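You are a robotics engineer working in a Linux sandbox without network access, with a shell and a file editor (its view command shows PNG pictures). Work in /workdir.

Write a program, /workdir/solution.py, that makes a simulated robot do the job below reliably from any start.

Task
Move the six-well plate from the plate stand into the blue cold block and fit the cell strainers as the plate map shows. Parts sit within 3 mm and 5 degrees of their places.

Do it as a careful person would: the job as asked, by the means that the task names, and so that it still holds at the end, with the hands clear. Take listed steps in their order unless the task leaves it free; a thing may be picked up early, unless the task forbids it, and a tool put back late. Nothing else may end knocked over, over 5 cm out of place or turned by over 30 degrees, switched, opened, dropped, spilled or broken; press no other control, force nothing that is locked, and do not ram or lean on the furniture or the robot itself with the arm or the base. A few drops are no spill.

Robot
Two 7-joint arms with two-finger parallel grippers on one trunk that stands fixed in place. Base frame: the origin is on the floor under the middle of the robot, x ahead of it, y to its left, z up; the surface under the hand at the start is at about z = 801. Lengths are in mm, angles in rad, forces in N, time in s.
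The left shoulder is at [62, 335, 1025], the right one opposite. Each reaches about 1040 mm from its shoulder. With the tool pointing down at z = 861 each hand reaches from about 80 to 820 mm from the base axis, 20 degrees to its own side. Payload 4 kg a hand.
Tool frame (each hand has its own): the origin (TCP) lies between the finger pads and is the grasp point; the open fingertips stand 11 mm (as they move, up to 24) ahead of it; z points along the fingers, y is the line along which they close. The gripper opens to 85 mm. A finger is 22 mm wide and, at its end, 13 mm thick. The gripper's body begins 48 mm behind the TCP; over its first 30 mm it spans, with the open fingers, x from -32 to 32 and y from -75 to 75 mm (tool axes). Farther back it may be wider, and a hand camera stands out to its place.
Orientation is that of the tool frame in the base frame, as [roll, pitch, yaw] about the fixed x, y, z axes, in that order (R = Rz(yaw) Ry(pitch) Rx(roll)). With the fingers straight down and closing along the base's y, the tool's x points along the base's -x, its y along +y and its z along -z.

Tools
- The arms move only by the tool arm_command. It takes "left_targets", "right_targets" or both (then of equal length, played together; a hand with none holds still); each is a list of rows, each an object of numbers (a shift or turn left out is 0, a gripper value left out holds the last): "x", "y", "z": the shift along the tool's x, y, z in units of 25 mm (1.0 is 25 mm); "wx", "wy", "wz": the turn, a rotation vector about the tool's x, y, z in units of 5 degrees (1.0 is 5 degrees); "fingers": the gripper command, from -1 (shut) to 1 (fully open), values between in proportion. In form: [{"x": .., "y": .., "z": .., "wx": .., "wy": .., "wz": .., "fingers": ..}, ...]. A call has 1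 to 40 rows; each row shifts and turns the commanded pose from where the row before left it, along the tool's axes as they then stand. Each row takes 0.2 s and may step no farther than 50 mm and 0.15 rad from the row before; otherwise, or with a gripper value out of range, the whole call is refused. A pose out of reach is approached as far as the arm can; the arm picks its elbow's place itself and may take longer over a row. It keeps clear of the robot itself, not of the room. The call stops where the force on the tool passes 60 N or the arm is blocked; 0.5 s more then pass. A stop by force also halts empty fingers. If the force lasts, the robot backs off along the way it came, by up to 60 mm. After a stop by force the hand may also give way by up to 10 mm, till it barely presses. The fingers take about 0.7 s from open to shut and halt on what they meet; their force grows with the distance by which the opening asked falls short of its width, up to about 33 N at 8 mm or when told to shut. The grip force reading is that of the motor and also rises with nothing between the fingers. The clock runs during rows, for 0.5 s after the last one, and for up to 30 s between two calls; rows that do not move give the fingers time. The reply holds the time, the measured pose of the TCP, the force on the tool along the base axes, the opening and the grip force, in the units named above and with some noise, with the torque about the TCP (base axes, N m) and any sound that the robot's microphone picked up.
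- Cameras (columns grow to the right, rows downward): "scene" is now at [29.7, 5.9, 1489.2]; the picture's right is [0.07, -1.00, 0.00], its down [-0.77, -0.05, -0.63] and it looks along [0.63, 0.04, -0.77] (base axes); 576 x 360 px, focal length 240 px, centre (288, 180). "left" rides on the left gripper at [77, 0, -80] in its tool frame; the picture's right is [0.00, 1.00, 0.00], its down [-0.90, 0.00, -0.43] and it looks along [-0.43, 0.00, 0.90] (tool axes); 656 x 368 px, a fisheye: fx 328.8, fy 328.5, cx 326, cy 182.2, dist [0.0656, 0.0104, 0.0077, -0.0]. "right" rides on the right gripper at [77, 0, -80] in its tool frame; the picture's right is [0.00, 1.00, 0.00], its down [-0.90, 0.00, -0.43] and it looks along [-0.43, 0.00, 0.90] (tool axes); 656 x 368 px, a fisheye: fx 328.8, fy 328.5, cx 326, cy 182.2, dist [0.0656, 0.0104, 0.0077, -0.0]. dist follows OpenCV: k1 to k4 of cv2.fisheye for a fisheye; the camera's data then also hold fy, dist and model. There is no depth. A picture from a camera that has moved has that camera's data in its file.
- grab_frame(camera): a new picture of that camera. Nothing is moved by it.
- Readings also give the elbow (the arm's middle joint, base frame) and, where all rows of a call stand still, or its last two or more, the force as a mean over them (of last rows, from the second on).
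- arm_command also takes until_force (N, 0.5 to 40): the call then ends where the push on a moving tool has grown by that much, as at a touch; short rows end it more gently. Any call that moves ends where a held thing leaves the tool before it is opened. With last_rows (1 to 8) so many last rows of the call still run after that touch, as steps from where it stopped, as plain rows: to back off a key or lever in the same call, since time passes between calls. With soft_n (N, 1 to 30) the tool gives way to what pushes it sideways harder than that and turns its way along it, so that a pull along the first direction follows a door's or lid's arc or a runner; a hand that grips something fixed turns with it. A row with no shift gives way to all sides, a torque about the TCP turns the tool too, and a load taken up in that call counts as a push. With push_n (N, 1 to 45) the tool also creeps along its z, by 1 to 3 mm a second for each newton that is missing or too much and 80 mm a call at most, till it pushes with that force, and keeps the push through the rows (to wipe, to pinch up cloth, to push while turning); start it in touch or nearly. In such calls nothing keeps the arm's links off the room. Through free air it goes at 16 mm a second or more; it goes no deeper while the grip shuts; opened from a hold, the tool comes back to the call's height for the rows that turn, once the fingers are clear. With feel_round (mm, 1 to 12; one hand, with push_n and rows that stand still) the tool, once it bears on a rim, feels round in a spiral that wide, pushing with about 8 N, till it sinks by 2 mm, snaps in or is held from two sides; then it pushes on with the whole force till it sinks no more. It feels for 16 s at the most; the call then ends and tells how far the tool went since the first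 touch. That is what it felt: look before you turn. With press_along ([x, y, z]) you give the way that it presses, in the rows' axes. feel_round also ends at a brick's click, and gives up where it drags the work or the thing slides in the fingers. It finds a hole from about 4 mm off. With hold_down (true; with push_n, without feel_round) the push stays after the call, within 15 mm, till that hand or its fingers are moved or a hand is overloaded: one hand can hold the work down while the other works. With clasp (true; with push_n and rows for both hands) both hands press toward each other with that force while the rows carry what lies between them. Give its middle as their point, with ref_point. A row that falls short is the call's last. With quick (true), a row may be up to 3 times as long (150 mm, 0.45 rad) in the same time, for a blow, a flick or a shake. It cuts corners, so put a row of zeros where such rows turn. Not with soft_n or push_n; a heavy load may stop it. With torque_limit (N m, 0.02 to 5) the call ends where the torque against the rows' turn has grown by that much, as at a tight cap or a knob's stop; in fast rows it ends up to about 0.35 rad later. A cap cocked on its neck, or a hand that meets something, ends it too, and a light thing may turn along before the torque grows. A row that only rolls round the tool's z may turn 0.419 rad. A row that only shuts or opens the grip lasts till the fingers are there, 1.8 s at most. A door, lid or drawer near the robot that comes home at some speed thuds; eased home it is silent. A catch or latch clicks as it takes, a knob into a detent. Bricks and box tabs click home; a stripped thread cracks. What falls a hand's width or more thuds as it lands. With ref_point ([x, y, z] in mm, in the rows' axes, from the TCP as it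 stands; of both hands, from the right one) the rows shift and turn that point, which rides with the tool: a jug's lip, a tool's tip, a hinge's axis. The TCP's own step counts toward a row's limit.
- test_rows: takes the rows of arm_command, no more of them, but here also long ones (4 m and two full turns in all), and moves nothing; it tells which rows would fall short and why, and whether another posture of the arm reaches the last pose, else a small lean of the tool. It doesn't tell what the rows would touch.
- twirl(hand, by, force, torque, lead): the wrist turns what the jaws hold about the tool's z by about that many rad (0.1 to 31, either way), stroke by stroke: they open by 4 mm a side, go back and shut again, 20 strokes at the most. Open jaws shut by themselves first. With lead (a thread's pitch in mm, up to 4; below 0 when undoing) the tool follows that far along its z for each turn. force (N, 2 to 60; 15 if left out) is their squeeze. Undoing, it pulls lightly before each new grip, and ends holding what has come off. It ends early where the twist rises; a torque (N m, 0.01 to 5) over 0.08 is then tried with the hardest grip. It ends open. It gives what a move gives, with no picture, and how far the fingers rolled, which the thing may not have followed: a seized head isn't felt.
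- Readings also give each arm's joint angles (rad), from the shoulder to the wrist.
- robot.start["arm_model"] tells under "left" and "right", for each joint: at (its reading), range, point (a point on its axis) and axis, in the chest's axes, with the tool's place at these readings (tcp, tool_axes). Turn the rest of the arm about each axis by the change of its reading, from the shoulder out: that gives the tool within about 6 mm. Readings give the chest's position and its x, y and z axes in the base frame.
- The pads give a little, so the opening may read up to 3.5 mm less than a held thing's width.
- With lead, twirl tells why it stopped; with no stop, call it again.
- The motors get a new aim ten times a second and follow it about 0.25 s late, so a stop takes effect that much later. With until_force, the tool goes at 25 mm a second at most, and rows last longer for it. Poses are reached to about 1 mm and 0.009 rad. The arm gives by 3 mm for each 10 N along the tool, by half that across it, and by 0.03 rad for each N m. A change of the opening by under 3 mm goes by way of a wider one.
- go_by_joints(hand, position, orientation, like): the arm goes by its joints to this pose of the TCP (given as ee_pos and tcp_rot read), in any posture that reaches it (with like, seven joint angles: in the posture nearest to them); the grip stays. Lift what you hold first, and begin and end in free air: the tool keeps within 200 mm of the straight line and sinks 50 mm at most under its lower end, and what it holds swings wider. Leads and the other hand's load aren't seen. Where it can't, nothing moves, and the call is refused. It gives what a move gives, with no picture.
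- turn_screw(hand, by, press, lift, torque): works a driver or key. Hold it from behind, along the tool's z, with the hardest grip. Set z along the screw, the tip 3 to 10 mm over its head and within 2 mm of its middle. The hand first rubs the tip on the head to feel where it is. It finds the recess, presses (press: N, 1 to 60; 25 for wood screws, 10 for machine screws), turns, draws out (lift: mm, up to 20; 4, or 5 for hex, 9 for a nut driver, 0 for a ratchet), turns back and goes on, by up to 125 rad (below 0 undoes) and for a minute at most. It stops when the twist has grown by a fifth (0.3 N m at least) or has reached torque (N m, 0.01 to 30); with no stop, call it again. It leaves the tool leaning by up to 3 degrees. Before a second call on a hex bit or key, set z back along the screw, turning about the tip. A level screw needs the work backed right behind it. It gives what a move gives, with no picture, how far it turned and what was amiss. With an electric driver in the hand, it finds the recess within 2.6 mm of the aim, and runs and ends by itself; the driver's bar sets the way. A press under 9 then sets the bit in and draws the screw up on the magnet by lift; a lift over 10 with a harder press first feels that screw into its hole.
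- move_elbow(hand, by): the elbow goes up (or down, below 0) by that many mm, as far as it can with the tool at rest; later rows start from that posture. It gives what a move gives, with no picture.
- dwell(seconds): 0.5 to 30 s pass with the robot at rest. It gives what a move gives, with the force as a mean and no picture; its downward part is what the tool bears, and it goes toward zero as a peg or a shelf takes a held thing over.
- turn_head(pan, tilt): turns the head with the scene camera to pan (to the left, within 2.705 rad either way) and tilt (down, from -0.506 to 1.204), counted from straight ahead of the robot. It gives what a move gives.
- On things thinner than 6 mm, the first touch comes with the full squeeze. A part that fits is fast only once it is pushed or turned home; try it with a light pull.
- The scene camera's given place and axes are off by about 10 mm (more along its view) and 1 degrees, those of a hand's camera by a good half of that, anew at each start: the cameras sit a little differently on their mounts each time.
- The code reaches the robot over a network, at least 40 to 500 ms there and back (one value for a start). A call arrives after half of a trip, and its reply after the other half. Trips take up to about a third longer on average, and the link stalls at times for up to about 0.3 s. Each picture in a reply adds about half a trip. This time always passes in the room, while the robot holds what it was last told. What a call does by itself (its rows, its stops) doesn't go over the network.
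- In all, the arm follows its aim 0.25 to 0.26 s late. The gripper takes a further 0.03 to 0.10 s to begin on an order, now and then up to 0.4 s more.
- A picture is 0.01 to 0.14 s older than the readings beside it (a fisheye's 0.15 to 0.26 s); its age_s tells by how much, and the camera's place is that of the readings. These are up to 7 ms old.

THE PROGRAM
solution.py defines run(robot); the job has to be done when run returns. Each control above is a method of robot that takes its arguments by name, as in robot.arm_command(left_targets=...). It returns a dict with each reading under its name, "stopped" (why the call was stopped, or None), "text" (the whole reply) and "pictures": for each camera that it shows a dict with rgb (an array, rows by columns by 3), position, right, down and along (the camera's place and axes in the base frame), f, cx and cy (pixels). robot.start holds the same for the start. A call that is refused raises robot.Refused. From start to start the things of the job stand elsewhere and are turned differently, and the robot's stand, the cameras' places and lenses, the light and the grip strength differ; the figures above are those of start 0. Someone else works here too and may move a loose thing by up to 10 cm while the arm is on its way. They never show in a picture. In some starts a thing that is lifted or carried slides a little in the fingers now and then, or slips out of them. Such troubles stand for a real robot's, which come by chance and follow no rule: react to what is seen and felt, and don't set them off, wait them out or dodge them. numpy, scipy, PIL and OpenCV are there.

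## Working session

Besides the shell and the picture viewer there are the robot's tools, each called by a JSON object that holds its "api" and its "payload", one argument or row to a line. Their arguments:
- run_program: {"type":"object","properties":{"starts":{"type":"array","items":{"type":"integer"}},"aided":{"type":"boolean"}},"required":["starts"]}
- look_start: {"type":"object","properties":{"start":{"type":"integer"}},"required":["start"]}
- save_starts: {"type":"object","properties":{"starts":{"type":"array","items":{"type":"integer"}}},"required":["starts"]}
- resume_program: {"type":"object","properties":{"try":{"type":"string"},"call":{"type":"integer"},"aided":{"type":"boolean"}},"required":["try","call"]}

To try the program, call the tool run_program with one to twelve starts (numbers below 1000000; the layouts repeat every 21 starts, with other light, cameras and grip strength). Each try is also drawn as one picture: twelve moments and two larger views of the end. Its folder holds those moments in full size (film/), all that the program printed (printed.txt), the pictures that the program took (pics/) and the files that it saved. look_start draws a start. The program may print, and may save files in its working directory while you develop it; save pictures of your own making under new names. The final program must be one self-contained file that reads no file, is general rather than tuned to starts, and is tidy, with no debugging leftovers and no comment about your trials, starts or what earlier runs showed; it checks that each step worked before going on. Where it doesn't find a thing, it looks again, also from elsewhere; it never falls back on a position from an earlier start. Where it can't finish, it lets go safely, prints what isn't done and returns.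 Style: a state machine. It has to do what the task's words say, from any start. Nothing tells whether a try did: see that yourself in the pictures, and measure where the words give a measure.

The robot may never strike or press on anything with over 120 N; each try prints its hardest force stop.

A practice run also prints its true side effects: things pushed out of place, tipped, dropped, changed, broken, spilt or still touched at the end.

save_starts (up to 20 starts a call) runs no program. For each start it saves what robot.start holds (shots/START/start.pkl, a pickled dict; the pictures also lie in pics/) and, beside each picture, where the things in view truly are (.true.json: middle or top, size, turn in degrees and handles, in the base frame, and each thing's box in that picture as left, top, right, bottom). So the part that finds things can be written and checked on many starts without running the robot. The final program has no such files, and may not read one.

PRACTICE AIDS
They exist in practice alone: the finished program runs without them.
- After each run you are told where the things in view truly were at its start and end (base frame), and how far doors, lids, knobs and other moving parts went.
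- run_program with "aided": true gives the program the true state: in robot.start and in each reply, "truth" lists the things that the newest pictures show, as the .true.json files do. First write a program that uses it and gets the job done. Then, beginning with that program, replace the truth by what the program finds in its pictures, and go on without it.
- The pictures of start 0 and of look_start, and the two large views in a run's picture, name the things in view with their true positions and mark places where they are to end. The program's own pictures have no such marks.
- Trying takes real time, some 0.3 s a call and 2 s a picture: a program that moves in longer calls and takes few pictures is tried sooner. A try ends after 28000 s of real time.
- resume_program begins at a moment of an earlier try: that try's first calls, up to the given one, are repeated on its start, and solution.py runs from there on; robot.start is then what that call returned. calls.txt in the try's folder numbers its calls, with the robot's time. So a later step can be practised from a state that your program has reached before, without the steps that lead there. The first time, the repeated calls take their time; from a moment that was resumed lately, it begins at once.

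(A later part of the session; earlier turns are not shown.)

{"api": "run_program", "payload": {
  "starts": [42,43,44,45,46,47,48,50,51,52,53,54]
}}

```text
start 42: the program ran to its end; ended at 283 s after 194 calls; force stops 0; side effects: none; picture: runs/020_start42/film.png
truly, at the start (base frame, mm): six-well plate with thermometer strip middle [793.0, 260.0, 1059.0], turned -90.0 degrees; cell strainer middle [448.0, -32.0, 814.0], turned -32.0 degrees; cell strainer middle [303.0, -223.0, 814.0], turned 50.0 degrees; cell strainer middle [411.0, 165.0, 814.0], turned 117.0 degrees; cell strainer middle [447.0, -120.0, 814.0], turned 11.0 degrees; cell strainer middle [216.0, 35.0, 814.0], turned 87.0 degrees; cell strainer middle [401.0, -275.0, 814.0], turned -39.0 degrees; cold block middle [310.0, 60.0, 811.0], turned -90.0 degrees; strainer tray middle [329.0, -110.0, 804.0], turned -90.0 degrees; print head lever middle [700.0, -108.0, 994.0], turned to -0.0 degrees (shut 0.0, open 85.0)
truly, at the end (base frame, mm): six-well plate with thermometer strip middle [311.0, 60.0, 825.0], turned -90.0 degrees; cell strainer middle [291.0, 22.0, 833.0], turned -71.0 degrees; cell strainer middle [331.0, 99.0, 833.0], turned 69.0 degrees; cell strainer middle [291.0, 61.0, 833.0], turned -13.0 degrees; cell strainer middle [331.0, 60.0, 833.0], turned -18.0 degrees; cell strainer middle [330.0, 22.0, 833.0], turned 4.0 degrees; cell strainer middle [292.0, 99.0, 833.0], turned -46.0 degrees; cold block middle [310.0, 60.0, 811.0], turned -90.0 degrees; plate map middle [280.0, 245.0, 816.0], turned -81.0 degrees; strainer tray middle [329.0, -110.0, 804.0], turned -90.0 degrees; emergency stop button middle [525.0, 481.0, 897.0], slid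 to 0.0 (shut 0.0, open 6.0)
truly, parts that move: print head lever turns from 0 (shut) to 85 (open) degrees: -0 at the start, -0 to -0 on the way, -0 at the end; labeller power switch turns from 0 (shut) to 60 (open) degrees: 60 at the start, 60 to 60 on the way, 60 at the end; reset button slides from 0 (shut) to 4 (open) mm: -0 at the start, -0 to -0 on the way, -0 at the end; feed button slides from 0 (shut) to 4 (open) mm: -0 at the start, -0 to -0 on the way, -0 at the end; apply button slides from 0 (shut) to 4 (open) mm: -0 at the start, -0 to -0 on the way, -0 at the end; printer cover turns from 0 (shut) to 165 (open) degrees: -0 at the start, -0 to -0 on the way, -0 at the end; ribbon supply knob turns from 0 (shut) to 360 (open) degrees: 0 at the start, 0 to 0 on the way, 0 at the end; emergency stop button slides from 0 (shut) to 6 (open) mm: 0 at the start, 0 to 0 on the way, 0 at the end
get ready
find block
read map
A1 blue, A2 yellow, A3 purple, B1 purple, B2 yellow, B3 blue
find plate
take plate
carry plate
seat plate
check plate
inspect wells
find strainers
take strainer
seat strainer
inspect wells
take strainer
seat strainer
inspect wells
take strainer
seat strainer
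inspect wells
take strainer
seat strainer
inspect wells
take strainer
seat strainer
inspect wells
take strainer
seat strainer
inspect wells
finish
The plate sits in the cold block, with its strainers as the map shows.

start 43: the program ran to its end; ended at 303 s after 197 calls; force stops 0; side effects: none; picture: runs/020_start43/film.png
truly, at the start (base frame, mm): six-well plate with thermometer strip middle [695.0, 356.0, 1059.0], turned -45.0 degrees; cell strainer middle [798.0, -286.0, 814.0], turned -39.0 degrees; cell strainer middle [637.0, -264.0, 818.0], turned 48.0 degrees; cell strainer middle [636.0, -94.0, 814.0], turned 99.0 degrees; cell strainer middle [661.0, -179.0, 818.0], turned -160.0 degrees; cell strainer middle [516.0, -19.0, 814.0], turned 51.0 degrees; cell strainer middle [733.0, -314.0, 814.0], turned 50.0 degrees; emergency stop button middle [349.0, 322.0, 897.0], slid to 0.0 (shut 0.0, open 6.0); plate map middle [419.0, 64.0, 816.0], turned -15.0 degrees
truly, at the end (base frame, mm): six-well plate with thermometer strip middle [496.0, -127.0, 825.0], turned -45.0 degrees; cell strainer middle [483.0, -86.0, 833.0], turned 47.0 degrees; cell strainer middle [510.0, -168.0, 833.0], turned 86.0 degrees; cell strainer middle [482.0, -141.0, 833.0], turned 53.0 degrees; cell strainer middle [510.0, -112.0, 833.0], turned -123.0 degrees; cell strainer middle [455.0, -112.0, 833.0], turned 61.0 degrees; cell strainer middle [536.0, -141.0, 833.0], turned 48.0 degrees; cold block middle [495.0, -127.0, 811.0], turned -45.0 degrees; strainer tray middle [629.0, -234.0, 804.0], turned -45.0 degrees; emergency stop button middle [349.0, 322.0, 897.0], slid to 0.0 (shut 0.0, open 6.0); plate map middle [419.0, 64.0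, 816.0], turned -15.0 degrees; height clamp lever middle [662.0, 401.0, 978.0], turned to 0.0 degrees (shut 0.0, open 80.0); plate stand nest middle [694.0, 355.0, 1018.0], slid to -0.0 (shut 0.0, open 25.0)
truly, parts that move: emergency stop button slides from 0 (shut) to 6 (open) mm: 0 at the start, 0 to 0 on the way, 0 at the end; plate stand nest slides from 0 (shut) to 25 (open) mm: -0 at the start, -0 to -0 on the way, -0 at the end; height clamp lever turns from 0 (shut) to 80 (open) degrees: 0 at the start, 0 to 0 on the way, 0 at the end; plate stand column slides from 0 (shut) to 10 (open) mm: 0 at the start, 0 to 0 on the way, -0 at the end; front foot clamp lever turns from 0 (shut) to 80 (open) degrees: 0 at the start, 0 to 0 on the way, 0 at the end; applicator swing arm turns from 0 (shut) to 104 (open) degrees: -0 at the start, -0 to -0 on the way, -0 at the end; print head lever turns from 0 (shut) to 85 (open) degrees: -0 at the start, -0 to -0 on the way, -0 at the end; applicator pad slides from 0 (shut) to 90 (open) mm: 0 at the start, 0 to 0 on the way, 0 at the end
get ready
find block
read map
A1 blue, A2 yellow, A3 purple, B1 purple, B2 yellow, B3 blue
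find plate
take plate
carry plate
seat plate
check plate
inspect wells
find strainers
take strainer
seat strainer
inspect wells
take strainer
seat strainer
inspect wells
take strainer
seat strainer
inspect wells
take strainer
take strainer
take strainer
seat strainer
inspect wells
take strainer
seat strainer
inspect wells
take strainer
seat strainer
inspect wells
finish
The plate sits in the cold block, with its strainers as the map shows.

start 44: the program ran to its end; ended at 309 s after 214 calls; force stops 0; side effects: none; picture: runs/020_start44/film.png
truly, at the start (base frame, mm): six-well plate with thermometer strip middle [730.0, 392.0, 1059.0], turned -45.0 degrees; cell strainer middle [782.0, -235.0, 814.0], turned -140.0 degrees; cell strainer middle [510.0, -204.0, 814.0], turned -63.0 degrees; cell strainer middle [663.0, -41.0, 814.0], turned 79.0 degrees; cell strainer middle [690.0, -335.0, 814.0], turned -160.0 degrees; cell strainer middle [640.0, -269.0, 818.0], turned -168.0 degrees; cell strainer middle [593.0, 17.0, 814.0], turned 163.0 degrees; emergency stop button middle [385.0, 358.0, 897.0], slid to 0.0 (shut 0.0, open 6.0); plate map middle [460.0, 75.0, 816.0], turned -46.0 degrees
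truly, at the end (base frame, mm): six-well plate with thermometer strip middle [530.0, -93.0, 825.0], turned -45.0 degrees; cell strainer middle [515.0, -52.0, 833.0], turned -58.0 degrees; cell strainer middle [543.0, -135.0, 833.0], turned -30.0 degrees; cell strainer middle [516.0, -106.0, 833.0], turned 25.0 degrees; cell strainer middle [544.0, -79.0, 833.0], turned -116.0 degrees; cell strainer middle [570.0, -107.0, 833.0], turned -174.0 degrees; cell strainer middle [488.0, -79.0, 833.0], turned 176.0 degrees; cold block middle [530.0, -92.0, 811.0], turned -45.0 degrees; strainer tray middle [664.0, -198.0, 804.0], turned -45.0 degrees; plate map middle [460.0, 75.0, 816.0], turned -46.0 degrees; emergency stop button middle [385.0, 358.0, 897.0], slid to 0.0 (shut 0.0, open 6.0); height clamp lever middle [698.0, 436.0, 978.0], turned to 0.0 degrees (shut 0.0, open 80.0)
truly, parts that move: emergency stop button slides from 0 (shut) to 6 (open) mm: 0 at the start, 0 to 0 on the way, 0 at the end; plate stand nest slides from 0 (shut) to 25 (open) mm: -0 at the start, -0 to -0 on the way, -0 at the end; plate stand column slides from 0 (shut) to 10 (open) mm: 0 at the start, 0 to 0 on the way, 0 at the end; front foot clamp lever turns from 0 (shut) to 80 (open) degrees: 0 at the start, 0 to 0 on the way, 0 at the end; height clamp lever turns from 0 (shut) to 80 (open) degrees: 0 at the start, 0 to 0 on the way, 0 at the end; applicator swing arm turns from 0 (shut) to 104 (open) degrees: -0 at the start, -0 to -0 on the way, -0 at the end; print head lever turns from 0 (shut) to 85 (open) degrees: -0 at the start, -0 to -0 on the way, -0 at the end; applicator pad slides from 0 (shut) to 90 (open) mm: 0 at the start, 0 to 0 on the way, 0 at the end
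get ready
find block
read map
A1 blue, A2 yellow, A3 purple, B1 purple, B2 yellow, B3 blue
find plate
take plate
carry plate
seat plate
check plate
inspect wells
find strainers
take strainer
seat strainer
inspect wells
take strainer
seat strainer
inspect wells
take strainer
take strainer
take strainer
seat strainer
inspect wells
take strainer
seat strainer
inspect wells
take strainer
seat strainer
inspect wells
take strainer
seat strainer
inspect wells
finish
The plate sits in the cold block, with its strainers as the map shows.

start 45: the program ran to its end; ended at 252 s after 186 calls; force stops 0; side effects: none; picture: runs/020_start45/film.png
truly, at the start (base frame, mm): six-well plate with thermometer strip middle [695.0, 356.0, 1059.0], turned -45.0 degrees; cell strainer middle [772.0, -209.0, 814.0], turned -58.0 degrees; cell strainer middle [473.0, -230.0, 814.0], turned 50.0 degrees; cell strainer middle [552.0, -324.0, 814.0], turned -57.0 degrees; cell strainer middle [669.0, -107.0, 814.0], turned 60.0 degrees; cell strainer middle [693.0, -195.0, 818.0], turned 163.0 degrees; cell strainer middle [568.0, -18.0, 814.0], turned 101.0 degrees; emergency stop button middle [350.0, 322.0, 897.0], slid to 0.0 (shut 0.0, open 6.0); plate map middle [435.0, 81.0, 816.0], turned -46.0 degrees
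truly, at the end (base frame, mm): six-well plate with thermometer strip middle [496.0, -128.0, 825.0], turned -45.0 degrees; cell strainer middle [483.0, -87.0, 833.0], turned 22.0 degrees; cell strainer middle [510.0, -170.0, 833.0], turned 65.0 degrees; cell strainer middle [510.0, -115.0, 833.0], turned -14.0 degrees; cell strainer middle [482.0, -141.0, 833.0], turned 17.0 degrees; cell strainer middle [536.0, -141.0, 833.0], turned 151.0 degrees; cell strainer middle [454.0, -114.0, 833.0], turned 114.0 degrees; cold block middle [495.0, -127.0, 811.0], turned -45.0 degrees; strainer tray middle [629.0, -234.0, 804.0], turned -45.0 degrees; emergency stop button middle [350.0, 322.0, 897.0], slid to 0.0 (shut 0.0, open 6.0); plate map middle [435.0, 81.0, 816.0], turned -46.0 degrees; height clamp lever middle [663.0, 400.0, 978.0], turned to 0.0 degrees (shut 0.0, open 80.0); plate stand nest middle [694.0, 355.0, 1018.0], slid to -0.0 (shut 0.0, open 25.0)
truly, parts that move: emergency stop button slides from 0 (shut) to 6 (open) mm: 0 at the start, 0 to 0 on the way, 0 at the end; plate stand nest slides from 0 (shut) to 25 (open) mm: -0 at the start, -0 to -0 on the way, -0 at the end; height clamp lever turns from 0 (shut) to 80 (open) degrees: 0 at the start, 0 to 0 on the way, 0 at the end; plate stand column slides from 0 (shut) to 10 (open) mm: 0 at the start, 0 to 0 on the way, -0 at the end; front foot clamp lever turns from 0 (shut) to 80 (open) degrees: 0 at the start, 0 to 0 on the way, 0 at the end; applicator swing arm turns from 0 (shut) to 104 (open) degrees: -0 at the start, -0 to -0 on the way, -0 at the end; print head lever turns from 0 (shut) to 85 (open) degrees: -0 at the start, -0 to -0 on the way, -0 at the end; applicator pad slides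 from 0 (shut) to 90 (open) mm: 0 at the start, 0 to 0 on the way, 0 at the end
get ready
find block
read map
A1 blue, A2 yellow, A3 purple, B1 purple, B2 yellow, B3 blue
find plate
take plate
carry plate
seat plate
check plate
inspect wells
find strainers
take strainer
seat strainer
inspect wells
take strainer
seat strainer
inspect wells
take strainer
seat strainer
inspect wells
take strainer
seat strainer
inspect wells
take strainer
seat strainer
inspect wells
take strainer
seat strainer
inspect wells
finish
The plate sits in the cold block, with its strainers as the map shows.

start 46: the program ran to its end; ended at 256 s after 198 calls; force stops 0; side effects: none; picture: runs/020_start46/film.png
truly, at the start (base frame, mm): six-well plate with thermometer strip middle [695.0, 356.0, 1059.0], turned -45.0 degrees; cell strainer middle [784.0, -279.0, 814.0], turned -105.0 degrees; cell strainer middle [614.0, -101.0, 814.0], turned 134.0 degrees; cell strainer middle [571.0, -227.0, 818.0], turned 59.0 degrees; cell strainer middle [679.0, -378.0, 814.0], turned 176.0 degrees; cell strainer middle [584.0, -41.0, 814.0], turned -162.0 degrees; cell strainer middle [738.0, -314.0, 814.0], turned 60.0 degrees; emergency stop button middle [349.0, 322.0, 897.0], slid to 0.0 (shut 0.0, open 6.0); plate map middle [339.0, 18.0, 816.0], turned -41.0 degrees
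truly, at the end (base frame, mm): six-well plate with thermometer strip middle [496.0, -127.0, 825.0], turned -45.0 degrees; cell strainer middle [482.0, -85.0, 833.0], turned -19.0 degrees; cell strainer middle [510.0, -169.0, 833.0], turned 153.0 degrees; cell strainer middle [482.0, -141.0, 833.0], turned 16.0 degrees; cell strainer middle [511.0, -113.0, 833.0], turned -136.0 degrees; cell strainer middle [455.0, -112.0, 833.0], turned -148.0 degrees; cell strainer middle [537.0, -141.0, 833.0], turned 59.0 degrees; cold block middle [495.0, -127.0, 811.0], turned -45.0 degrees; strainer tray middle [618.0, -234.0, 804.0], turned -44.0 degrees; emergency stop button middle [349.0, 322.0, 897.0], slid to 0.0 (shut 0.0, open 6.0); plate map middle [339.0, 18.0, 816.0], turned -41.0 degrees; height clamp lever middle [662.0, 401.0, 978.0], turned to 0.0 degrees (shut 0.0, open 80.0); plate stand nest middle [694.0, 355.0, 1018.0], slid to -0.0 (shut 0.0, open 25.0)
truly, parts that move: emergency stop button slides from 0 (shut) to 6 (open) mm: 0 at the start, 0 to 0 on the way, 0 at the end; plate stand nest slides from 0 (shut) to 25 (open) mm: -0 at the start, -0 to -0 on the way, -0 at the end; height clamp lever turns from 0 (shut) to 80 (open) degrees: 0 at the start, 0 to 0 on the way, 0 at the end; plate stand column slides from 0 (shut) to 10 (open) mm: 0 at the start, 0 to 0 on the way, 0 at the end; front foot clamp lever turns from 0 (shut) to 80 (open) degrees: 0 at the start, 0 to 0 on the way, -0 at the end; applicator swing arm turns from 0 (shut) to 104 (open) degrees: -0 at the start, -0 to -0 on the way, -0 at the end; print head lever turns from 0 (shut) to 85 (open) degrees: -0 at the start, -0 to -0 on the way, -0 at the end; applicator pad slides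 from 0 (shut) to 90 (open) mm: 0 at the start, 0 to 0 on the way, 0 at the end
get ready
find block
read map
A1 blue, A2 yellow, A3 purple, B1 purple, B2 yellow, B3 blue
find plate
take plate
carry plate
seat plate
check plate
inspect wells
find strainers
take strainer
seat strainer
inspect wells
take strainer
take strainer
take strainer
seat strainer
inspect wells
take strainer
seat strainer
inspect wells
take strainer
seat strainer
inspect wells
take strainer
seat strainer
inspect wells
take strainer
seat strainer
inspect wells
finish
The plate sits in the cold block, with its strainers as the map shows.

start 47: the program ran to its end; ended at 250 s after 186 calls; force stops 0; side effects: none; picture: runs/020_start47/film.png
truly, at the start (base frame, mm): six-well plate with thermometer strip middle [695.0, 356.0, 1059.0], turned -45.0 degrees; cell strainer middle [531.0, -15.0, 814.0], turned 0.0 degrees; cell strainer middle [606.0, -97.0, 814.0], turned -66.0 degrees; cell strainer middle [597.0, -357.0, 814.0], turned -175.0 degrees; cell strainer middle [751.0, -332.0, 814.0], turned 170.0 degrees; cell strainer middle [574.0, -235.0, 818.0], turned 97.0 degrees; cell strainer middle [699.0, -137.0, 814.0], turned -122.0 degrees; emergency stop button middle [350.0, 322.0, 897.0], slid to 0.0 (shut 0.0, open 6.0); plate map middle [397.0, 17.0, 816.0], turned -34.0 degrees; cold block middle [495.0, -127.0, 811.0], turned -45.0 degrees
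truly, at the end (base frame, mm): six-well plate with thermometer strip middle [496.0, -128.0, 825.0], turned -45.0 degrees; cell strainer middle [482.0, -86.0, 833.0], turned 56.0 degrees; cell strainer middle [509.0, -170.0, 833.0], turned -44.0 degrees; cell strainer middle [483.0, -141.0, 833.0], turned 158.0 degrees; cell strainer middle [510.0, -113.0, 833.0], turned -146.0 degrees; cell strainer middle [454.0, -114.0, 833.0], turned 131.0 degrees; cell strainer middle [538.0, -142.0, 833.0], turned -139.0 degrees; cold block middle [495.0, -127.0, 811.0], turned -45.0 degrees; strainer tray middle [629.0, -234.0, 804.0], turned -45.0 degrees; plate map middle [397.0, 17.0, 816.0], turned -34.0 degrees; emergency stop button middle [350.0, 322.0, 897.0], slid to 0.0 (shut 0.0, open 6.0); height clamp lever middle [663.0, 400.0, 978.0], turned to 0.0 degrees (shut 0.0, open 80.0); plate stand nest middle [694.0, 355.0, 1018.0], slid to -0.0 (shut 0.0, open 25.0)
truly, parts that move: emergency stop button slides from 0 (shut) to 6 (open) mm: 0 at the start, 0 to 0 on the way, 0 at the end; plate stand nest slides from 0 (shut) to 25 (open) mm: -0 at the start, -0 to -0 on the way, -0 at the end; height clamp lever turns from 0 (shut) to 80 (open) degrees: 0 at the start, 0 to 0 on the way, 0 at the end; plate stand column slides from 0 (shut) to 10 (open) mm: 0 at the start, 0 to 0 on the way, 0 at the end; front foot clamp lever turns from 0 (shut) to 80 (open) degrees: 0 at the start, 0 to 0 on the way, 0 at the end; applicator swing arm turns from 0 (shut) to 104 (open) degrees: -0 at the start, -0 to -0 on the way, -0 at the end; print head lever turns from 0 (shut) to 85 (open) degrees: -0 at the start, -0 to -0 on the way, -0 at the end; applicator pad slides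 from 0 (shut) to 90 (open) mm: 0 at the start, 0 to 0 on the way, 0 at the end
get ready
find block
read map
A1 blue, A2 yellow, A3 purple, B1 purple, B2 yellow, B3 blue
find plate
take plate
carry plate
seat plate
check plate
inspect wells
find strainers
take strainer
seat strainer
inspect wells
take strainer
seat strainer
inspect wells
take strainer
seat strainer
inspect wells
take strainer
seat strainer
inspect wells
take strainer
seat strainer
inspect wells
take strainer
seat strainer
inspect wells
finish
The plate sits in the cold block, with its strainers as the map shows.

start 48: the program ran to its end; ended at 318 s after 197 calls; force stops 0; side effects: none; picture: runs/020_start48/film.png
truly, at the start (base frame, mm): six-well plate with thermometer strip middle [695.0, 427.0, 1059.0], turned -45.0 degrees; cell strainer middle [743.0, -288.0, 814.0], turned -59.0 degrees; cell strainer middle [562.0, 67.0, 814.0], turned 70.0 degrees; cell strainer middle [792.0, -165.0, 814.0], turned -133.0 degrees; cell strainer middle [631.0, -122.0, 818.0], turned 84.0 degrees; cell strainer middle [687.0, -89.0, 818.0], turned -25.0 degrees; cell strainer middle [628.0, -224.0, 818.0], turned 93.0 degrees; emergency stop button middle [350.0, 393.0, 897.0], slid to 0.0 (shut 0.0, open 6.0); plate map middle [353.0, 40.0, 816.0], turned -34.0 degrees; cold block middle [495.0, -57.0, 811.0], turned -45.0 degrees
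truly, at the end (base frame, mm): six-well plate with thermometer strip middle [494.0, -57.0, 825.0], turned -45.0 degrees; cell strainer middle [479.0, -15.0, 833.0], turned 27.0 degrees; cell strainer middle [507.0, -99.0, 833.0], turned 76.0 degrees; cell strainer middle [507.0, -42.0, 833.0], turned -101.0 degrees; cell strainer middle [480.0, -71.0, 833.0], turned 33.0 degrees; cell strainer middle [452.0, -44.0, 833.0], turned -2.0 degrees; cell strainer middle [535.0, -70.0, 833.0], turned 78.0 degrees; cold block middle [495.0, -57.0, 811.0], turned -45.0 degrees; plate map middle [353.0, 40.0, 816.0], turned -34.0 degrees; emergency stop button middle [350.0, 393.0, 897.0], slid to 0.0 (shut 0.0, open 6.0); strainer tray middle [654.0, -151.0, 804.0], turned -46.0 degrees; height clamp lever middle [663.0, 471.0, 978.0], turned to 0.0 degrees (shut 0.0, open 80.0); plate stand nest middle [694.0, 426.0, 1018.0], slid to -0.0 (shut 0.0, open 25.0)
truly, parts that move: emergency stop button slides from 0 (shut) to 6 (open) mm: 0 at the start, 0 to 0 on the way, 0 at the end; plate stand nest slides from 0 (shut) to 25 (open) mm: -0 at the start, -0 to -0 on the way, -0 at the end; height clamp lever turns from 0 (shut) to 80 (open) degrees: 0 at the start, 0 to 0 on the way, 0 at the end; plate stand column slides from 0 (shut) to 10 (open) mm: 0 at the start, 0 to 0 on the way, 0 at the end; front foot clamp lever turns from 0 (shut) to 80 (open) degrees: 0 at the start, 0 to 0 on the way, 0 at the end; applicator swing arm turns from 0 (shut) to 104 (open) degrees: -0 at the start, -0 to -0 on the way, -0 at the end; print head lever turns from 0 (shut) to 85 (open) degrees: -0 at the start, -0 to -0 on the way, -0 at the end; applicator pad slides from 0 (shut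) to 90 (open) mm: 0 at the start, 0 to 0 on the way, 0 at the end
get ready
find block
read map
A1 blue, A2 yellow, A3 purple, B1 purple, B2 yellow, B3 blue
find plate
take plate
carry plate
seat plate
check plate
inspect wells
find strainers
take strainer
seat strainer
inspect wells
take strainer
seat strainer
inspect wells
take strainer
seat strainer
inspect wells
take strainer
seat strainer
inspect wells
take strainer
seat strainer
inspect wells
take strainer
seat strainer
inspect wells
finish
The plate sits in the cold block, with its strainers as the map shows.

start 50: the program ran to its end; ended at 282 s after 189 calls; force stops 0; side effects: none; picture: runs/020_start50/film.png
truly, at the start (base frame, mm): six-well plate with thermometer strip middle [730.0, 321.0, 1059.0], turned -45.0 degrees; cell strainer middle [592.0, -39.0, 814.0], turned -154.0 degrees; cell strainer middle [762.0, -342.0, 814.0], turned 107.0 degrees; cell strainer middle [632.0, -130.0, 814.0], turned -164.0 degrees; cell strainer middle [729.0, -405.0, 814.0], turned -11.0 degrees; cell strainer middle [583.0, -355.0, 814.0], turned 117.0 degrees; cell strainer middle [656.0, -254.0, 818.0], turned -133.0 degrees; emergency stop button middle [385.0, 287.0, 897.0], slid to 0.0 (shut 0.0, open 6.0); plate map middle [384.0, -36.0, 816.0], turned -27.0 degrees
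truly, at the end (base frame, mm): six-well plate with thermometer strip middle [531.0, -163.0, 825.0], turned -45.0 degrees; cell strainer middle [545.0, -205.0, 833.0], turned -139.0 degrees; cell strainer middle [517.0, -122.0, 833.0], turned -163.0 degrees; cell strainer middle [518.0, -176.0, 833.0], turned 146.0 degrees; cell strainer middle [545.0, -148.0, 833.0], turned 39.0 degrees; cell strainer middle [572.0, -177.0, 833.0], turned 119.0 degrees; cell strainer middle [490.0, -149.0, 833.0], turned -95.0 degrees; cold block middle [530.0, -162.0, 811.0], turned -45.0 degrees; strainer tray middle [664.0, -269.0, 804.0], turned -45.0 degrees; plate map middle [384.0, -36.0, 816.0], turned -27.0 degrees; emergency stop button middle [385.0, 287.0, 897.0], slid to 0.0 (shut 0.0, open 6.0); height clamp lever middle [698.0, 365.0, 978.0], turned to 0.0 degrees (shut 0.0, open 80.0)
truly, parts that move: emergency stop button slides from 0 (shut) to 6 (open) mm: 0 at the start, 0 to 0 on the way, 0 at the end; height clamp lever turns from 0 (shut) to 80 (open) degrees: 0 at the start, 0 to 0 on the way, 0 at the end; plate stand nest slides from 0 (shut) to 25 (open) mm: -0 at the start, -0 to -0 on the way, -0 at the end; plate stand column slides from 0 (shut) to 10 (open) mm: 0 at the start, 0 to 0 on the way, 0 at the end; front foot clamp lever turns from 0 (shut) to 80 (open) degrees: 0 at the start, 0 to 0 on the way, 0 at the end; applicator swing arm turns from 0 (shut) to 104 (open) degrees: -0 at the start, -0 to -0 on the way, -0 at the end; print head lever turns from 0 (shut) to 85 (open) degrees: -0 at the start, -0 to -0 on the way, -0 at the end; applicator pad slides from 0 (shut) to 90 (open) mm: 0 at the start, 0 to 0 on the way, 0 at the end
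get ready
find block
read map
A1 blue, A2 yellow, A3 purple, B1 purple, B2 yellow, B3 blue
find plate
take plate
carry plate
seat plate
check plate
inspect wells
find strainers
take strainer
seat strainer
inspect wells
take strainer
seat strainer
inspect wells
take strainer
seat strainer
inspect wells
take strainer
seat strainer
inspect wells
take strainer
seat strainer
inspect wells
take strainer
seat strainer
inspect wells
finish
The plate sits in the cold block, with its strainers as the map shows.

start 51: the program ran to its end; ended at 278 s after 187 calls; force stops 0; side effects: none; picture: runs/020_start51/film.png
truly, at the start (base frame, mm): six-well plate with thermometer strip middle [730.0, 392.0, 1059.0], turned -45.0 degrees; cell strainer middle [605.0, -224.0, 818.0], turned -5.0 degrees; cell strainer middle [751.0, -299.0, 814.0], turned 124.0 degrees; cell strainer middle [635.0, -19.0, 814.0], turned 26.0 degrees; cell strainer middle [681.0, -352.0, 814.0], turned 136.0 degrees; cell strainer middle [682.0, -205.0, 818.0], turned -65.0 degrees; cell strainer middle [689.0, -284.0, 814.0], turned 67.0 degrees; plate map middle [403.0, 69.0, 816.0], turned -30.0 degrees; emergency stop button middle [385.0, 358.0, 897.0], slid to 0.0 (shut 0.0, open 6.0)
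truly, at the end (base frame, mm): six-well plate with thermometer strip middle [530.0, -92.0, 825.0], turned -45.0 degrees; cell strainer middle [544.0, -133.0, 833.0], turned 28.0 degrees; cell strainer middle [517.0, -51.0, 833.0], turned -149.0 degrees; cell strainer middle [517.0, -106.0, 833.0], turned -33.0 degrees; cell strainer middle [544.0, -77.0, 833.0], turned -178.0 degrees; cell strainer middle [490.0, -77.0, 833.0], turned -32.0 degrees; cell strainer middle [571.0, -106.0, 833.0], turned 62.0 degrees; cold block middle [530.0, -92.0, 811.0], turned -45.0 degrees; strainer tray middle [664.0, -198.0, 804.0], turned -45.0 degrees; emergency stop button middle [385.0, 358.0, 897.0], slid to 0.0 (shut 0.0, open 6.0); plate map middle [403.0, 69.0, 816.0], turned -30.0 degrees; height clamp lever middle [698.0, 436.0, 978.0], turned to 0.0 degrees (shut 0.0, open 80.0)
truly, parts that move: emergency stop button slides from 0 (shut) to 6 (open) mm: 0 at the start, 0 to 0 on the way, 0 at the end; plate stand nest slides from 0 (shut) to 25 (open) mm: -0 at the start, -0 to -0 on the way, -0 at the end; height clamp lever turns from 0 (shut) to 80 (open) degrees: 0 at the start, 0 to 0 on the way, 0 at the end; plate stand column slides from 0 (shut) to 10 (open) mm: 0 at the start, 0 to 0 on the way, 0 at the end; front foot clamp lever turns from 0 (shut) to 80 (open) degrees: 0 at the start, 0 to 0 on the way, 0 at the end; applicator swing arm turns from 0 (shut) to 104 (open) degrees: -0 at the start, -0 to -0 on the way, -0 at the end; print head lever turns from 0 (shut) to 85 (open) degrees: -0 at the start, -0 to -0 on the way, -0 at the end; applicator pad slides from 0 (shut) to 90 (open) mm: 0 at the start, 0 to 0 on the way, 0 at the end
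get ready
find block
read map
A1 blue, A2 yellow, A3 purple, B1 purple, B2 yellow, B3 blue
find plate
take plate
carry plate
seat plate
check plate
inspect wells
find strainers
take strainer
seat strainer
inspect wells
take strainer
seat strainer
inspect wells
take strainer
seat strainer
inspect wells
take strainer
seat strainer
inspect wells
take strainer
seat strainer
inspect wells
take strainer
seat strainer
inspect wells
finish
The plate sits in the cold block, with its strainers as the map shows.

start 52: the program ran to its end; ended at 265 s after 191 calls; force stops 0; side effects: none; picture: runs/020_start52/film.png
truly, at the start (base frame, mm): six-well plate with thermometer strip middle [695.0, 427.0, 1059.0], turned -45.0 degrees; cell strainer middle [665.0, -263.0, 814.0], turned -76.0 degrees; cell strainer middle [693.0, -310.0, 814.0], turned 53.0 degrees; cell strainer middle [589.0, 22.0, 814.0], turned -102.0 degrees; cell strainer middle [608.0, -173.0, 818.0], turned -44.0 degrees; cell strainer middle [788.0, -238.0, 814.0], turned 130.0 degrees; cell strainer middle [746.0, -283.0, 814.0], turned -51.0 degrees; emergency stop button middle [350.0, 393.0, 897.0], slid to 0.0 (shut 0.0, open 6.0); plate map middle [491.0, 125.0, 816.0], turned -37.0 degrees
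truly, at the end (base frame, mm): six-well plate with thermometer strip middle [495.0, -58.0, 825.0], turned -45.0 degrees; cell strainer middle [510.0, -100.0, 833.0], turned -7.0 degrees; cell strainer middle [481.0, -17.0, 833.0], turned 140.0 degrees; cell strainer middle [481.0, -71.0, 833.0], turned -158.0 degrees; cell strainer middle [510.0, -44.0, 833.0], turned -15.0 degrees; cell strainer middle [536.0, -71.0, 833.0], turned 123.0 degrees; cell strainer middle [453.0, -44.0, 833.0], turned -9.0 degrees; cold block middle [495.0, -58.0, 811.0], turned -45.0 degrees; emergency stop button middle [350.0, 393.0, 897.0], slid to 0.0 (shut 0.0, open 6.0); strainer tray middle [629.0, -163.0, 804.0], turned -45.0 degrees; plate map middle [491.0, 125.0, 816.0], turned -37.0 degrees; height clamp lever middle [663.0, 471.0, 978.0], turned to 0.0 degrees (shut 0.0, open 80.0); plate stand nest middle [694.0, 426.0, 1018.0], slid to -0.0 (shut 0.0, open 25.0)
truly, parts that move: emergency stop button slides from 0 (shut) to 6 (open) mm: 0 at the start, 0 to 0 on the way, 0 at the end; plate stand nest slides from 0 (shut) to 25 (open) mm: -0 at the start, -0 to -0 on the way, -0 at the end; height clamp lever turns from 0 (shut) to 80 (open) degrees: 0 at the start, 0 to 0 on the way, 0 at the end; plate stand column slides from 0 (shut) to 10 (open) mm: 0 at the start, 0 to 0 on the way, 0 at the end; front foot clamp lever turns from 0 (shut) to 80 (open) degrees: 0 at the start, 0 to 0 on the way, -0 at the end; print head lever turns from 0 (shut) to 85 (open) degrees: -0 at the start, -0 to -0 on the way, -0 at the end; applicator swing arm turns from 0 (shut) to 104 (open) degrees: -0 at the start, -0 to -0 on the way, -0 at the end; applicator pad slides from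 0 (shut) to 90 (open) mm: 0 at the start, 0 to 0 on the way, 0 at the end
get ready
find block
read map
A1 blue, A2 yellow, A3 purple, B1 purple, B2 yellow, B3 blue
find plate
take plate
carry plate
seat plate
check plate
inspect wells
find strainers
take strainer
seat strainer
inspect wells
take strainer
seat strainer
inspect wells
take strainer
seat strainer
inspect wells
take strainer
seat strainer
inspect wells
take strainer
seat strainer
inspect wells
take strainer
seat strainer
inspect wells
finish
The plate sits in the cold block, with its strainers as the map shows.

start 53: the program ran to its end; ended at 294 s after 197 calls; force stops 0; side effects: none; picture: runs/020_start53/film.png
truly, at the start (base frame, mm): six-well plate with thermometer strip middle [793.0, 260.0, 1059.0], turned -90.0 degrees; cell strainer middle [275.0, -101.0, 818.0], turned 2.0 degrees; cell strainer middle [419.0, 24.0, 814.0], turned 26.0 degrees; cell strainer middle [372.0, -72.0, 818.0], turned 100.0 degrees; cell strainer middle [434.0, 127.0, 814.0], turned 35.0 degrees; cell strainer middle [439.0, -71.0, 814.0], turned -161.0 degrees; cell strainer middle [424.0, -234.0, 814.0], turned -90.0 degrees; print head lever middle [700.0, -108.0, 994.0], turned to -0.0 degrees (shut 0.0, open 85.0); strainer tray middle [329.0, -110.0, 804.0], turned -90.0 degrees; cold block middle [310.0, 60.0, 811.0], turned -90.0 degrees; plate map middle [426.0, 255.0, 816.0], turned -62.0 degrees
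truly, at the end (base frame, mm): six-well plate with thermometer strip middle [310.0, 60.0, 825.0], turned -90.0 degrees; cell strainer middle [330.0, 100.0, 833.0], turned -1.0 degrees; cell strainer middle [291.0, 21.0, 833.0], turned -19.0 degrees; cell strainer middle [330.0, 61.0, 833.0], turned 59.0 degrees; cell strainer middle [290.0, 61.0, 833.0], turned -91.0 degrees; cell strainer middle [292.0, 100.0, 833.0], turned 163.0 degrees; cell strainer middle [329.0, 22.0, 833.0], turned -150.0 degrees; cold block middle [310.0, 60.0, 811.0], turned -90.0 degrees; strainer tray middle [329.0, -110.0, 804.0], turned -90.0 degrees; plate map middle [426.0, 255.0, 816.0], turned -62.0 degrees; emergency stop button middle [525.0, 481.0, 897.0], slid to 0.0 (shut 0.0, open 6.0)
truly, parts that move: print head lever turns from 0 (shut) to 85 (open) degrees: -0 at the start, -0 to -0 on the way, -0 at the end; labeller power switch turns from 0 (shut) to 60 (open) degrees: 60 at the start, 60 to 60 on the way, 60 at the end; reset button slides from 0 (shut) to 4 (open) mm: -0 at the start, -0 to -0 on the way, -0 at the end; feed button slides from 0 (shut) to 4 (open) mm: -0 at the start, -0 to -0 on the way, -0 at the end; apply button slides from 0 (shut) to 4 (open) mm: -0 at the start, -0 to -0 on the way, -0 at the end; printer cover turns from 0 (shut) to 165 (open) degrees: -0 at the start, -0 to -0 on the way, -0 at the end; ribbon supply knob turns from 0 (shut) to 360 (open) degrees: 0 at the start, 0 to 0 on the way, 0 at the end; emergency stop button slides from 0 (shut) to 6 (open) mm: 0 at the start, 0 to 0 on the way, 0 at the end
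get ready
find block
read map
A1 blue, A2 yellow, A3 purple, B1 purple, B2 yellow, B3 blue
find plate
take plate
carry plate
seat plate
check plate
inspect wells
find strainers
take strainer
seat strainer
inspect wells
take strainer
seat strainer
inspect wells
take strainer
seat strainer
inspect wells
take strainer
seat strainer
inspect wells
take strainer
seat strainer
inspect wells
take strainer
seat strainer
inspect wells
finish
The plate sits in the cold block, with its strainers as the map shows.

start 54: the program ran to its end; ended at 273 s after 211 calls; force stops 0; side effects: none; picture: runs/020_start54/film.png
truly, at the start (base frame, mm): six-well plate with thermometer strip middle [743.0, 210.0, 1059.0], turned -90.0 degrees; cell strainer middle [247.0, -259.0, 814.0], turned 34.0 degrees; cell strainer middle [369.0, -5.0, 814.0], turned -118.0 degrees; cell strainer middle [293.0, -147.0, 818.0], turned -27.0 degrees; cell strainer middle [222.0, -185.0, 818.0], turned -91.0 degrees; cell strainer middle [394.0, -85.0, 814.0], turned 89.0 degrees; cell strainer middle [322.0, -260.0, 814.0], turned 105.0 degrees; print head lever middle [650.0, -158.0, 994.0], turned to -0.0 degrees (shut 0.0, open 85.0); plate map middle [297.0, 188.0, 816.0], turned -116.0 degrees; ribbon take-up knob middle [723.0, -188.0, 1053.0], turned to 0.0 degrees (shut 0.0, open 360.0); strainer tray middle [262.0, -148.0, 804.0], turned -90.0 degrees; printer cover middle [673.0, -337.0, 1012.0], turned to -0.0 degrees (shut 0.0, open 165.0); ribbon supply knob middle [725.0, -281.0, 1054.0], turned to 0.0 degrees (shut 0.0, open 360.0); cold block middle [260.0, 10.0, 811.0], turned -90.0 degrees; plate stand nest middle [742.0, 210.0, 1018.0], slid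 to -0.0 (shut 0.0, open 25.0)
truly, at the end (base frame, mm): six-well plate with thermometer strip middle [261.0, 10.0, 825.0], turned -90.0 degrees; cell strainer middle [280.0, 48.0, 833.0], turned 60.0 degrees; cell strainer middle [242.0, -30.0, 833.0], turned -165.0 degrees; cell strainer middle [242.0, 9.0, 833.0], turned -136.0 degrees; cell strainer middle [281.0, 10.0, 833.0], turned -132.0 degrees; cell strainer middle [241.0, 50.0, 833.0], turned 52.0 degrees; cell strainer middle [281.0, -29.0, 833.0], turned 44.0 degrees; cold block middle [260.0, 10.0, 811.0], turned -90.0 degrees; strainer tray middle [262.0, -148.0, 804.0], turned -90.0 degrees; plate map middle [297.0, 188.0, 816.0], turned -116.0 degrees; emergency stop button middle [475.0, 431.0, 897.0], slid to 0.0 (shut 0.0, open 6.0)
truly, parts that move: print head lever turns from 0 (shut) to 85 (open) degrees: -0 at the start, -0 to -0 on the way, -0 at the end; ribbon take-up knob turns from 0 (shut) to 360 (open) degrees: 0 at the start, 0 to 0 on the way, 0 at the end; printer cover turns from 0 (shut) to 165 (open) degrees: -0 at the start, -0 to -0 on the way, -0 at the end; ribbon supply knob turns from 0 (shut) to 360 (open) degrees: 0 at the start, 0 to 0 on the way, 0 at the end; plate stand nest slides from 0 (shut) to 25 (open) mm: -0 at the start, -0 to -0 on the way, -0 at the end; labeller power switch turns from 0 (shut) to 60 (open) degrees: 60 at the start, 60 to 60 on the way, 60 at the end; reset button slides from 0 (shut) to 4 (open) mm: -0 at the start, -0 to -0 on the way, -0 at the end; feed button slides from 0 (shut) to 4 (open) mm: -0 at the start, -0 to -0 on the way, -0 at the end
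get ready
find block
read map
A1 blue, A2 yellow, A3 purple, B1 purple, B2 yellow, B3 blue
find plate
take plate
carry plate
seat plate
check plate
inspect wells
find strainers
take strainer
seat strainer
inspect wells
take strainer
seat strainer
inspect wells
take strainer
seat strainer
inspect wells
take strainer
take strainer
take strainer
seat strainer
inspect wells
take strainer
seat strainer
inspect wells
take strainer
seat strainer
inspect wells
finish
The plate sits in the cold block, with its strainers as the map shows.
```

```bash
cd /workdir && cat > dev/ends.py <<'E'
import sys,glob,cv2,numpy as np
tiles=[]
for d in sorted(glob.glob('/workdir/runs/'+sys.argv[1])):
    p=sorted(glob.glob(d+'/pics/*right.png'))[-1]
    im=cv2.imread(p)[70:300,10:480].copy()
    cv2.putText(im,d.split('_')[-1],(5,20),0,0.6,(0,0,255),2); tiles.append(im)
while len(tiles)%3: tiles.append(tiles[0]*0)
cv2.imwrite('/workdir/pics/ends.png',np.vstack([np.hstack(tiles[i:i+3]) for i in range(0,len(tiles),3)]))
E
python dev/ends.py '020_*'; ls runs/020_start43 runs/020_start43/pics | head -80; sed -n 110,150p runs/020_start43/calls.txt | cut -c1-160
```

```text
runs/020_start43:
calls.txt
film
film.png
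pics
printed.txt
solution.py

runs/020_start43/pics:
000_left.json
000_left.png
000_right.json
000_right.png
000_scene.json
000_scene.png
004_right.json
004_right.png
008_left.json
008_left.png
011_scene.json
011_scene.png
016_left.json
016_left.png
019_left.json
019_left.png
023_left.json
023_left.png
029_left.json
029_left.png
033_left.json
033_left.png
037_left.json
037_left.png
040_left.json
040_left.png
048_left.json
048_left.png
053_left.json
053_left.png
057_left.json
057_left.png
065_left.json
065_left.png
071_right.json
071_right.png
075_right.json
075_right.png
078_right.json
078_right.png
082_right.json
082_right.png
088_right.json
088_right.png
092_right.json
092_right.png
100_right.json
100_right.png
103_right.json
103_right.png
107_right.json
107_right.png
113_right.json
113_right.png
116_right.json
116_right.png
124_right.json
124_right.png
127_right.json
127_right.png
131_right.json
131_right.png
137_right.json
137_right.png
140_right.json
140_right.png
148_right.json
148_right.png
151_right.json
151_right.png
155_right.json
110 177.5 s arm_command
111 180.5 s arm_command
112 181.8 s dwell
113 182.1 s grab_frame
114 183.6 s arm_command
115 184.8 s dwell
116 185.1 s grab_frame
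117 186.5 s arm_command
118 188.6 s arm_command
119 189.8 s arm_command
120 190.7 s arm_command
121 193.9 s arm_command
122 195.1 s dwell
123 195.4 s grab_frame
124 198.1 s arm_command
125 199.3 s dwell
126 199.6 s grab_frame
127 202.3 s arm_command
128 203.6 s dwell
129 203.9 s grab_frame
130 205.2 s arm_command
131 207.5 s arm_command
132 208.8 s dwell
133 209.0 s grab_frame
134 212.1 s arm_command
135 213.3 s dwell
136 213.6 s grab_frame
137 216.7 s arm_command
138 218.0 s dwell
139 218.3 s grab_frame
140 220.6 s arm_command
141 221.9 s arm_command
142 224.6 s arm_command
143 225.9 s dwell
144 226.2 s grab_frame
145 227.6 s arm_command
146 228.8 s dwell
147 229.1 s grab_frame
148 230.4 s arm_command
149 232.7 s arm_command
150 233.8 s arm_command
```

View /workdir/pics/ends.png

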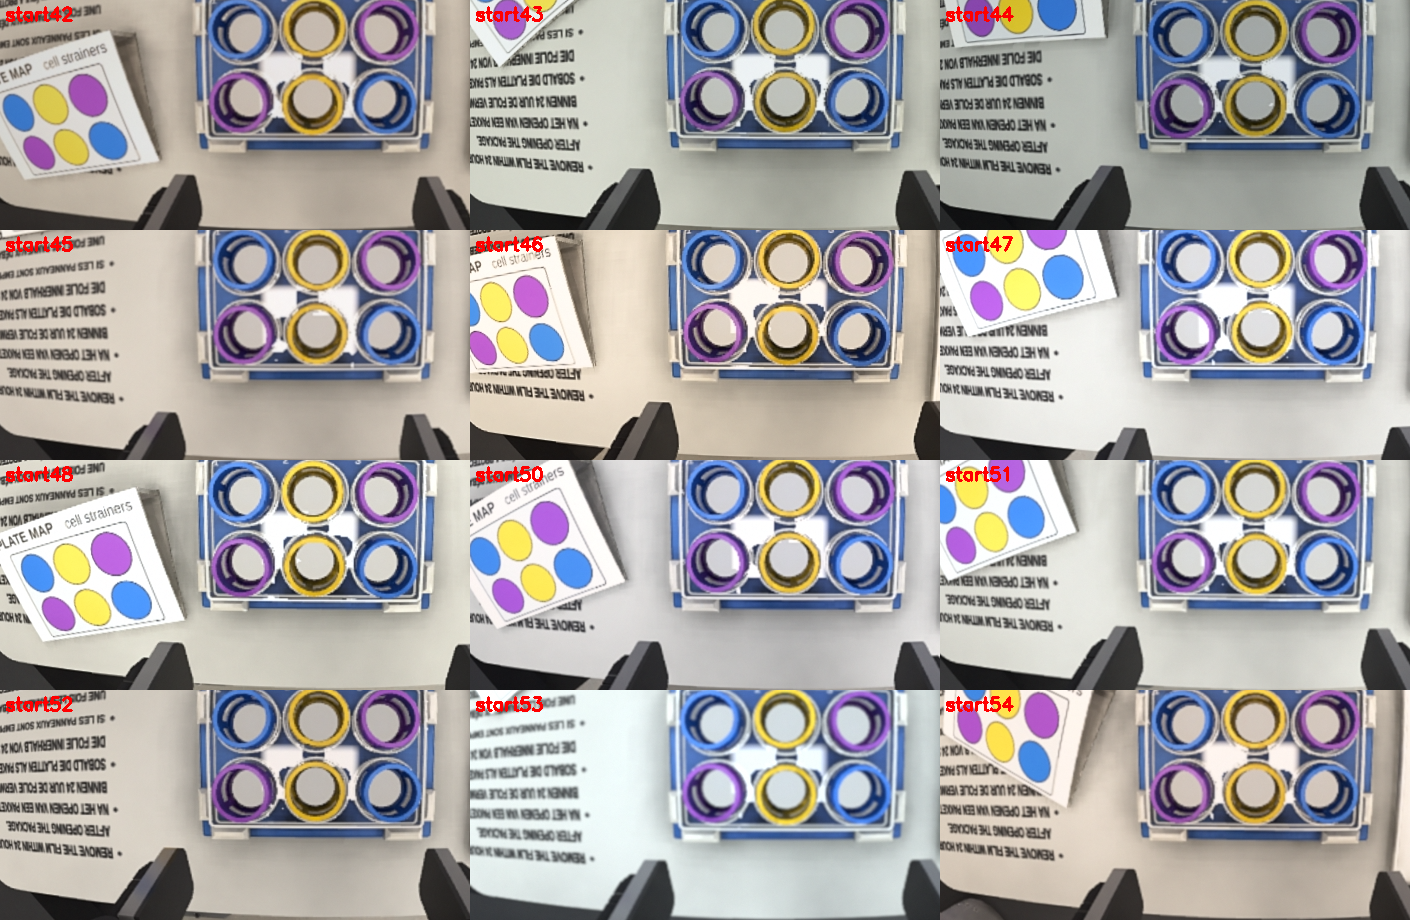

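```bash
cd /workdir && cat > dev/repeat.py <<'E'
import sys,glob,cv2,numpy as np,re,json
rows=[]
for d in sys.argv[1:]:
    d='/workdir/runs/'+d
    P=sorted(glob.glob(d+'/pics/*right.png'))
    L=[l.strip() for l in open(d+'/printed.txt')]
    # pictures per state in the strainer phase: inspect 1, find 1, take 2, seat 2
    n=2
    for i,l in enumerate(L):
        if l=='take strainer' and L[i+1]==l: break
        n+={'inspect wells':1,'find strainers':1,'take strainer':2,'seat strainer':2}.get(l,0)
    ims=[cv2.resize(cv2.imread(p),None,fx=.55,fy=.55,interpolation=cv2.INTER_AREA) for p in P[n:n+5]]
    for im,p in zip(ims,P[n:]): cv2.putText(im,d[-2:]+' '+p.split('/')[-1][:3],(5,20),0,0.6,(0,0,255),2)
    rows.append(np.hstack(ims))
cv2.imwrite('/workdir/pics/rep.png',np.vstack(rows))
E
python dev/repeat.py 020_start43 020_start44 020_start46 020_start54
```

```text
(no output)
```

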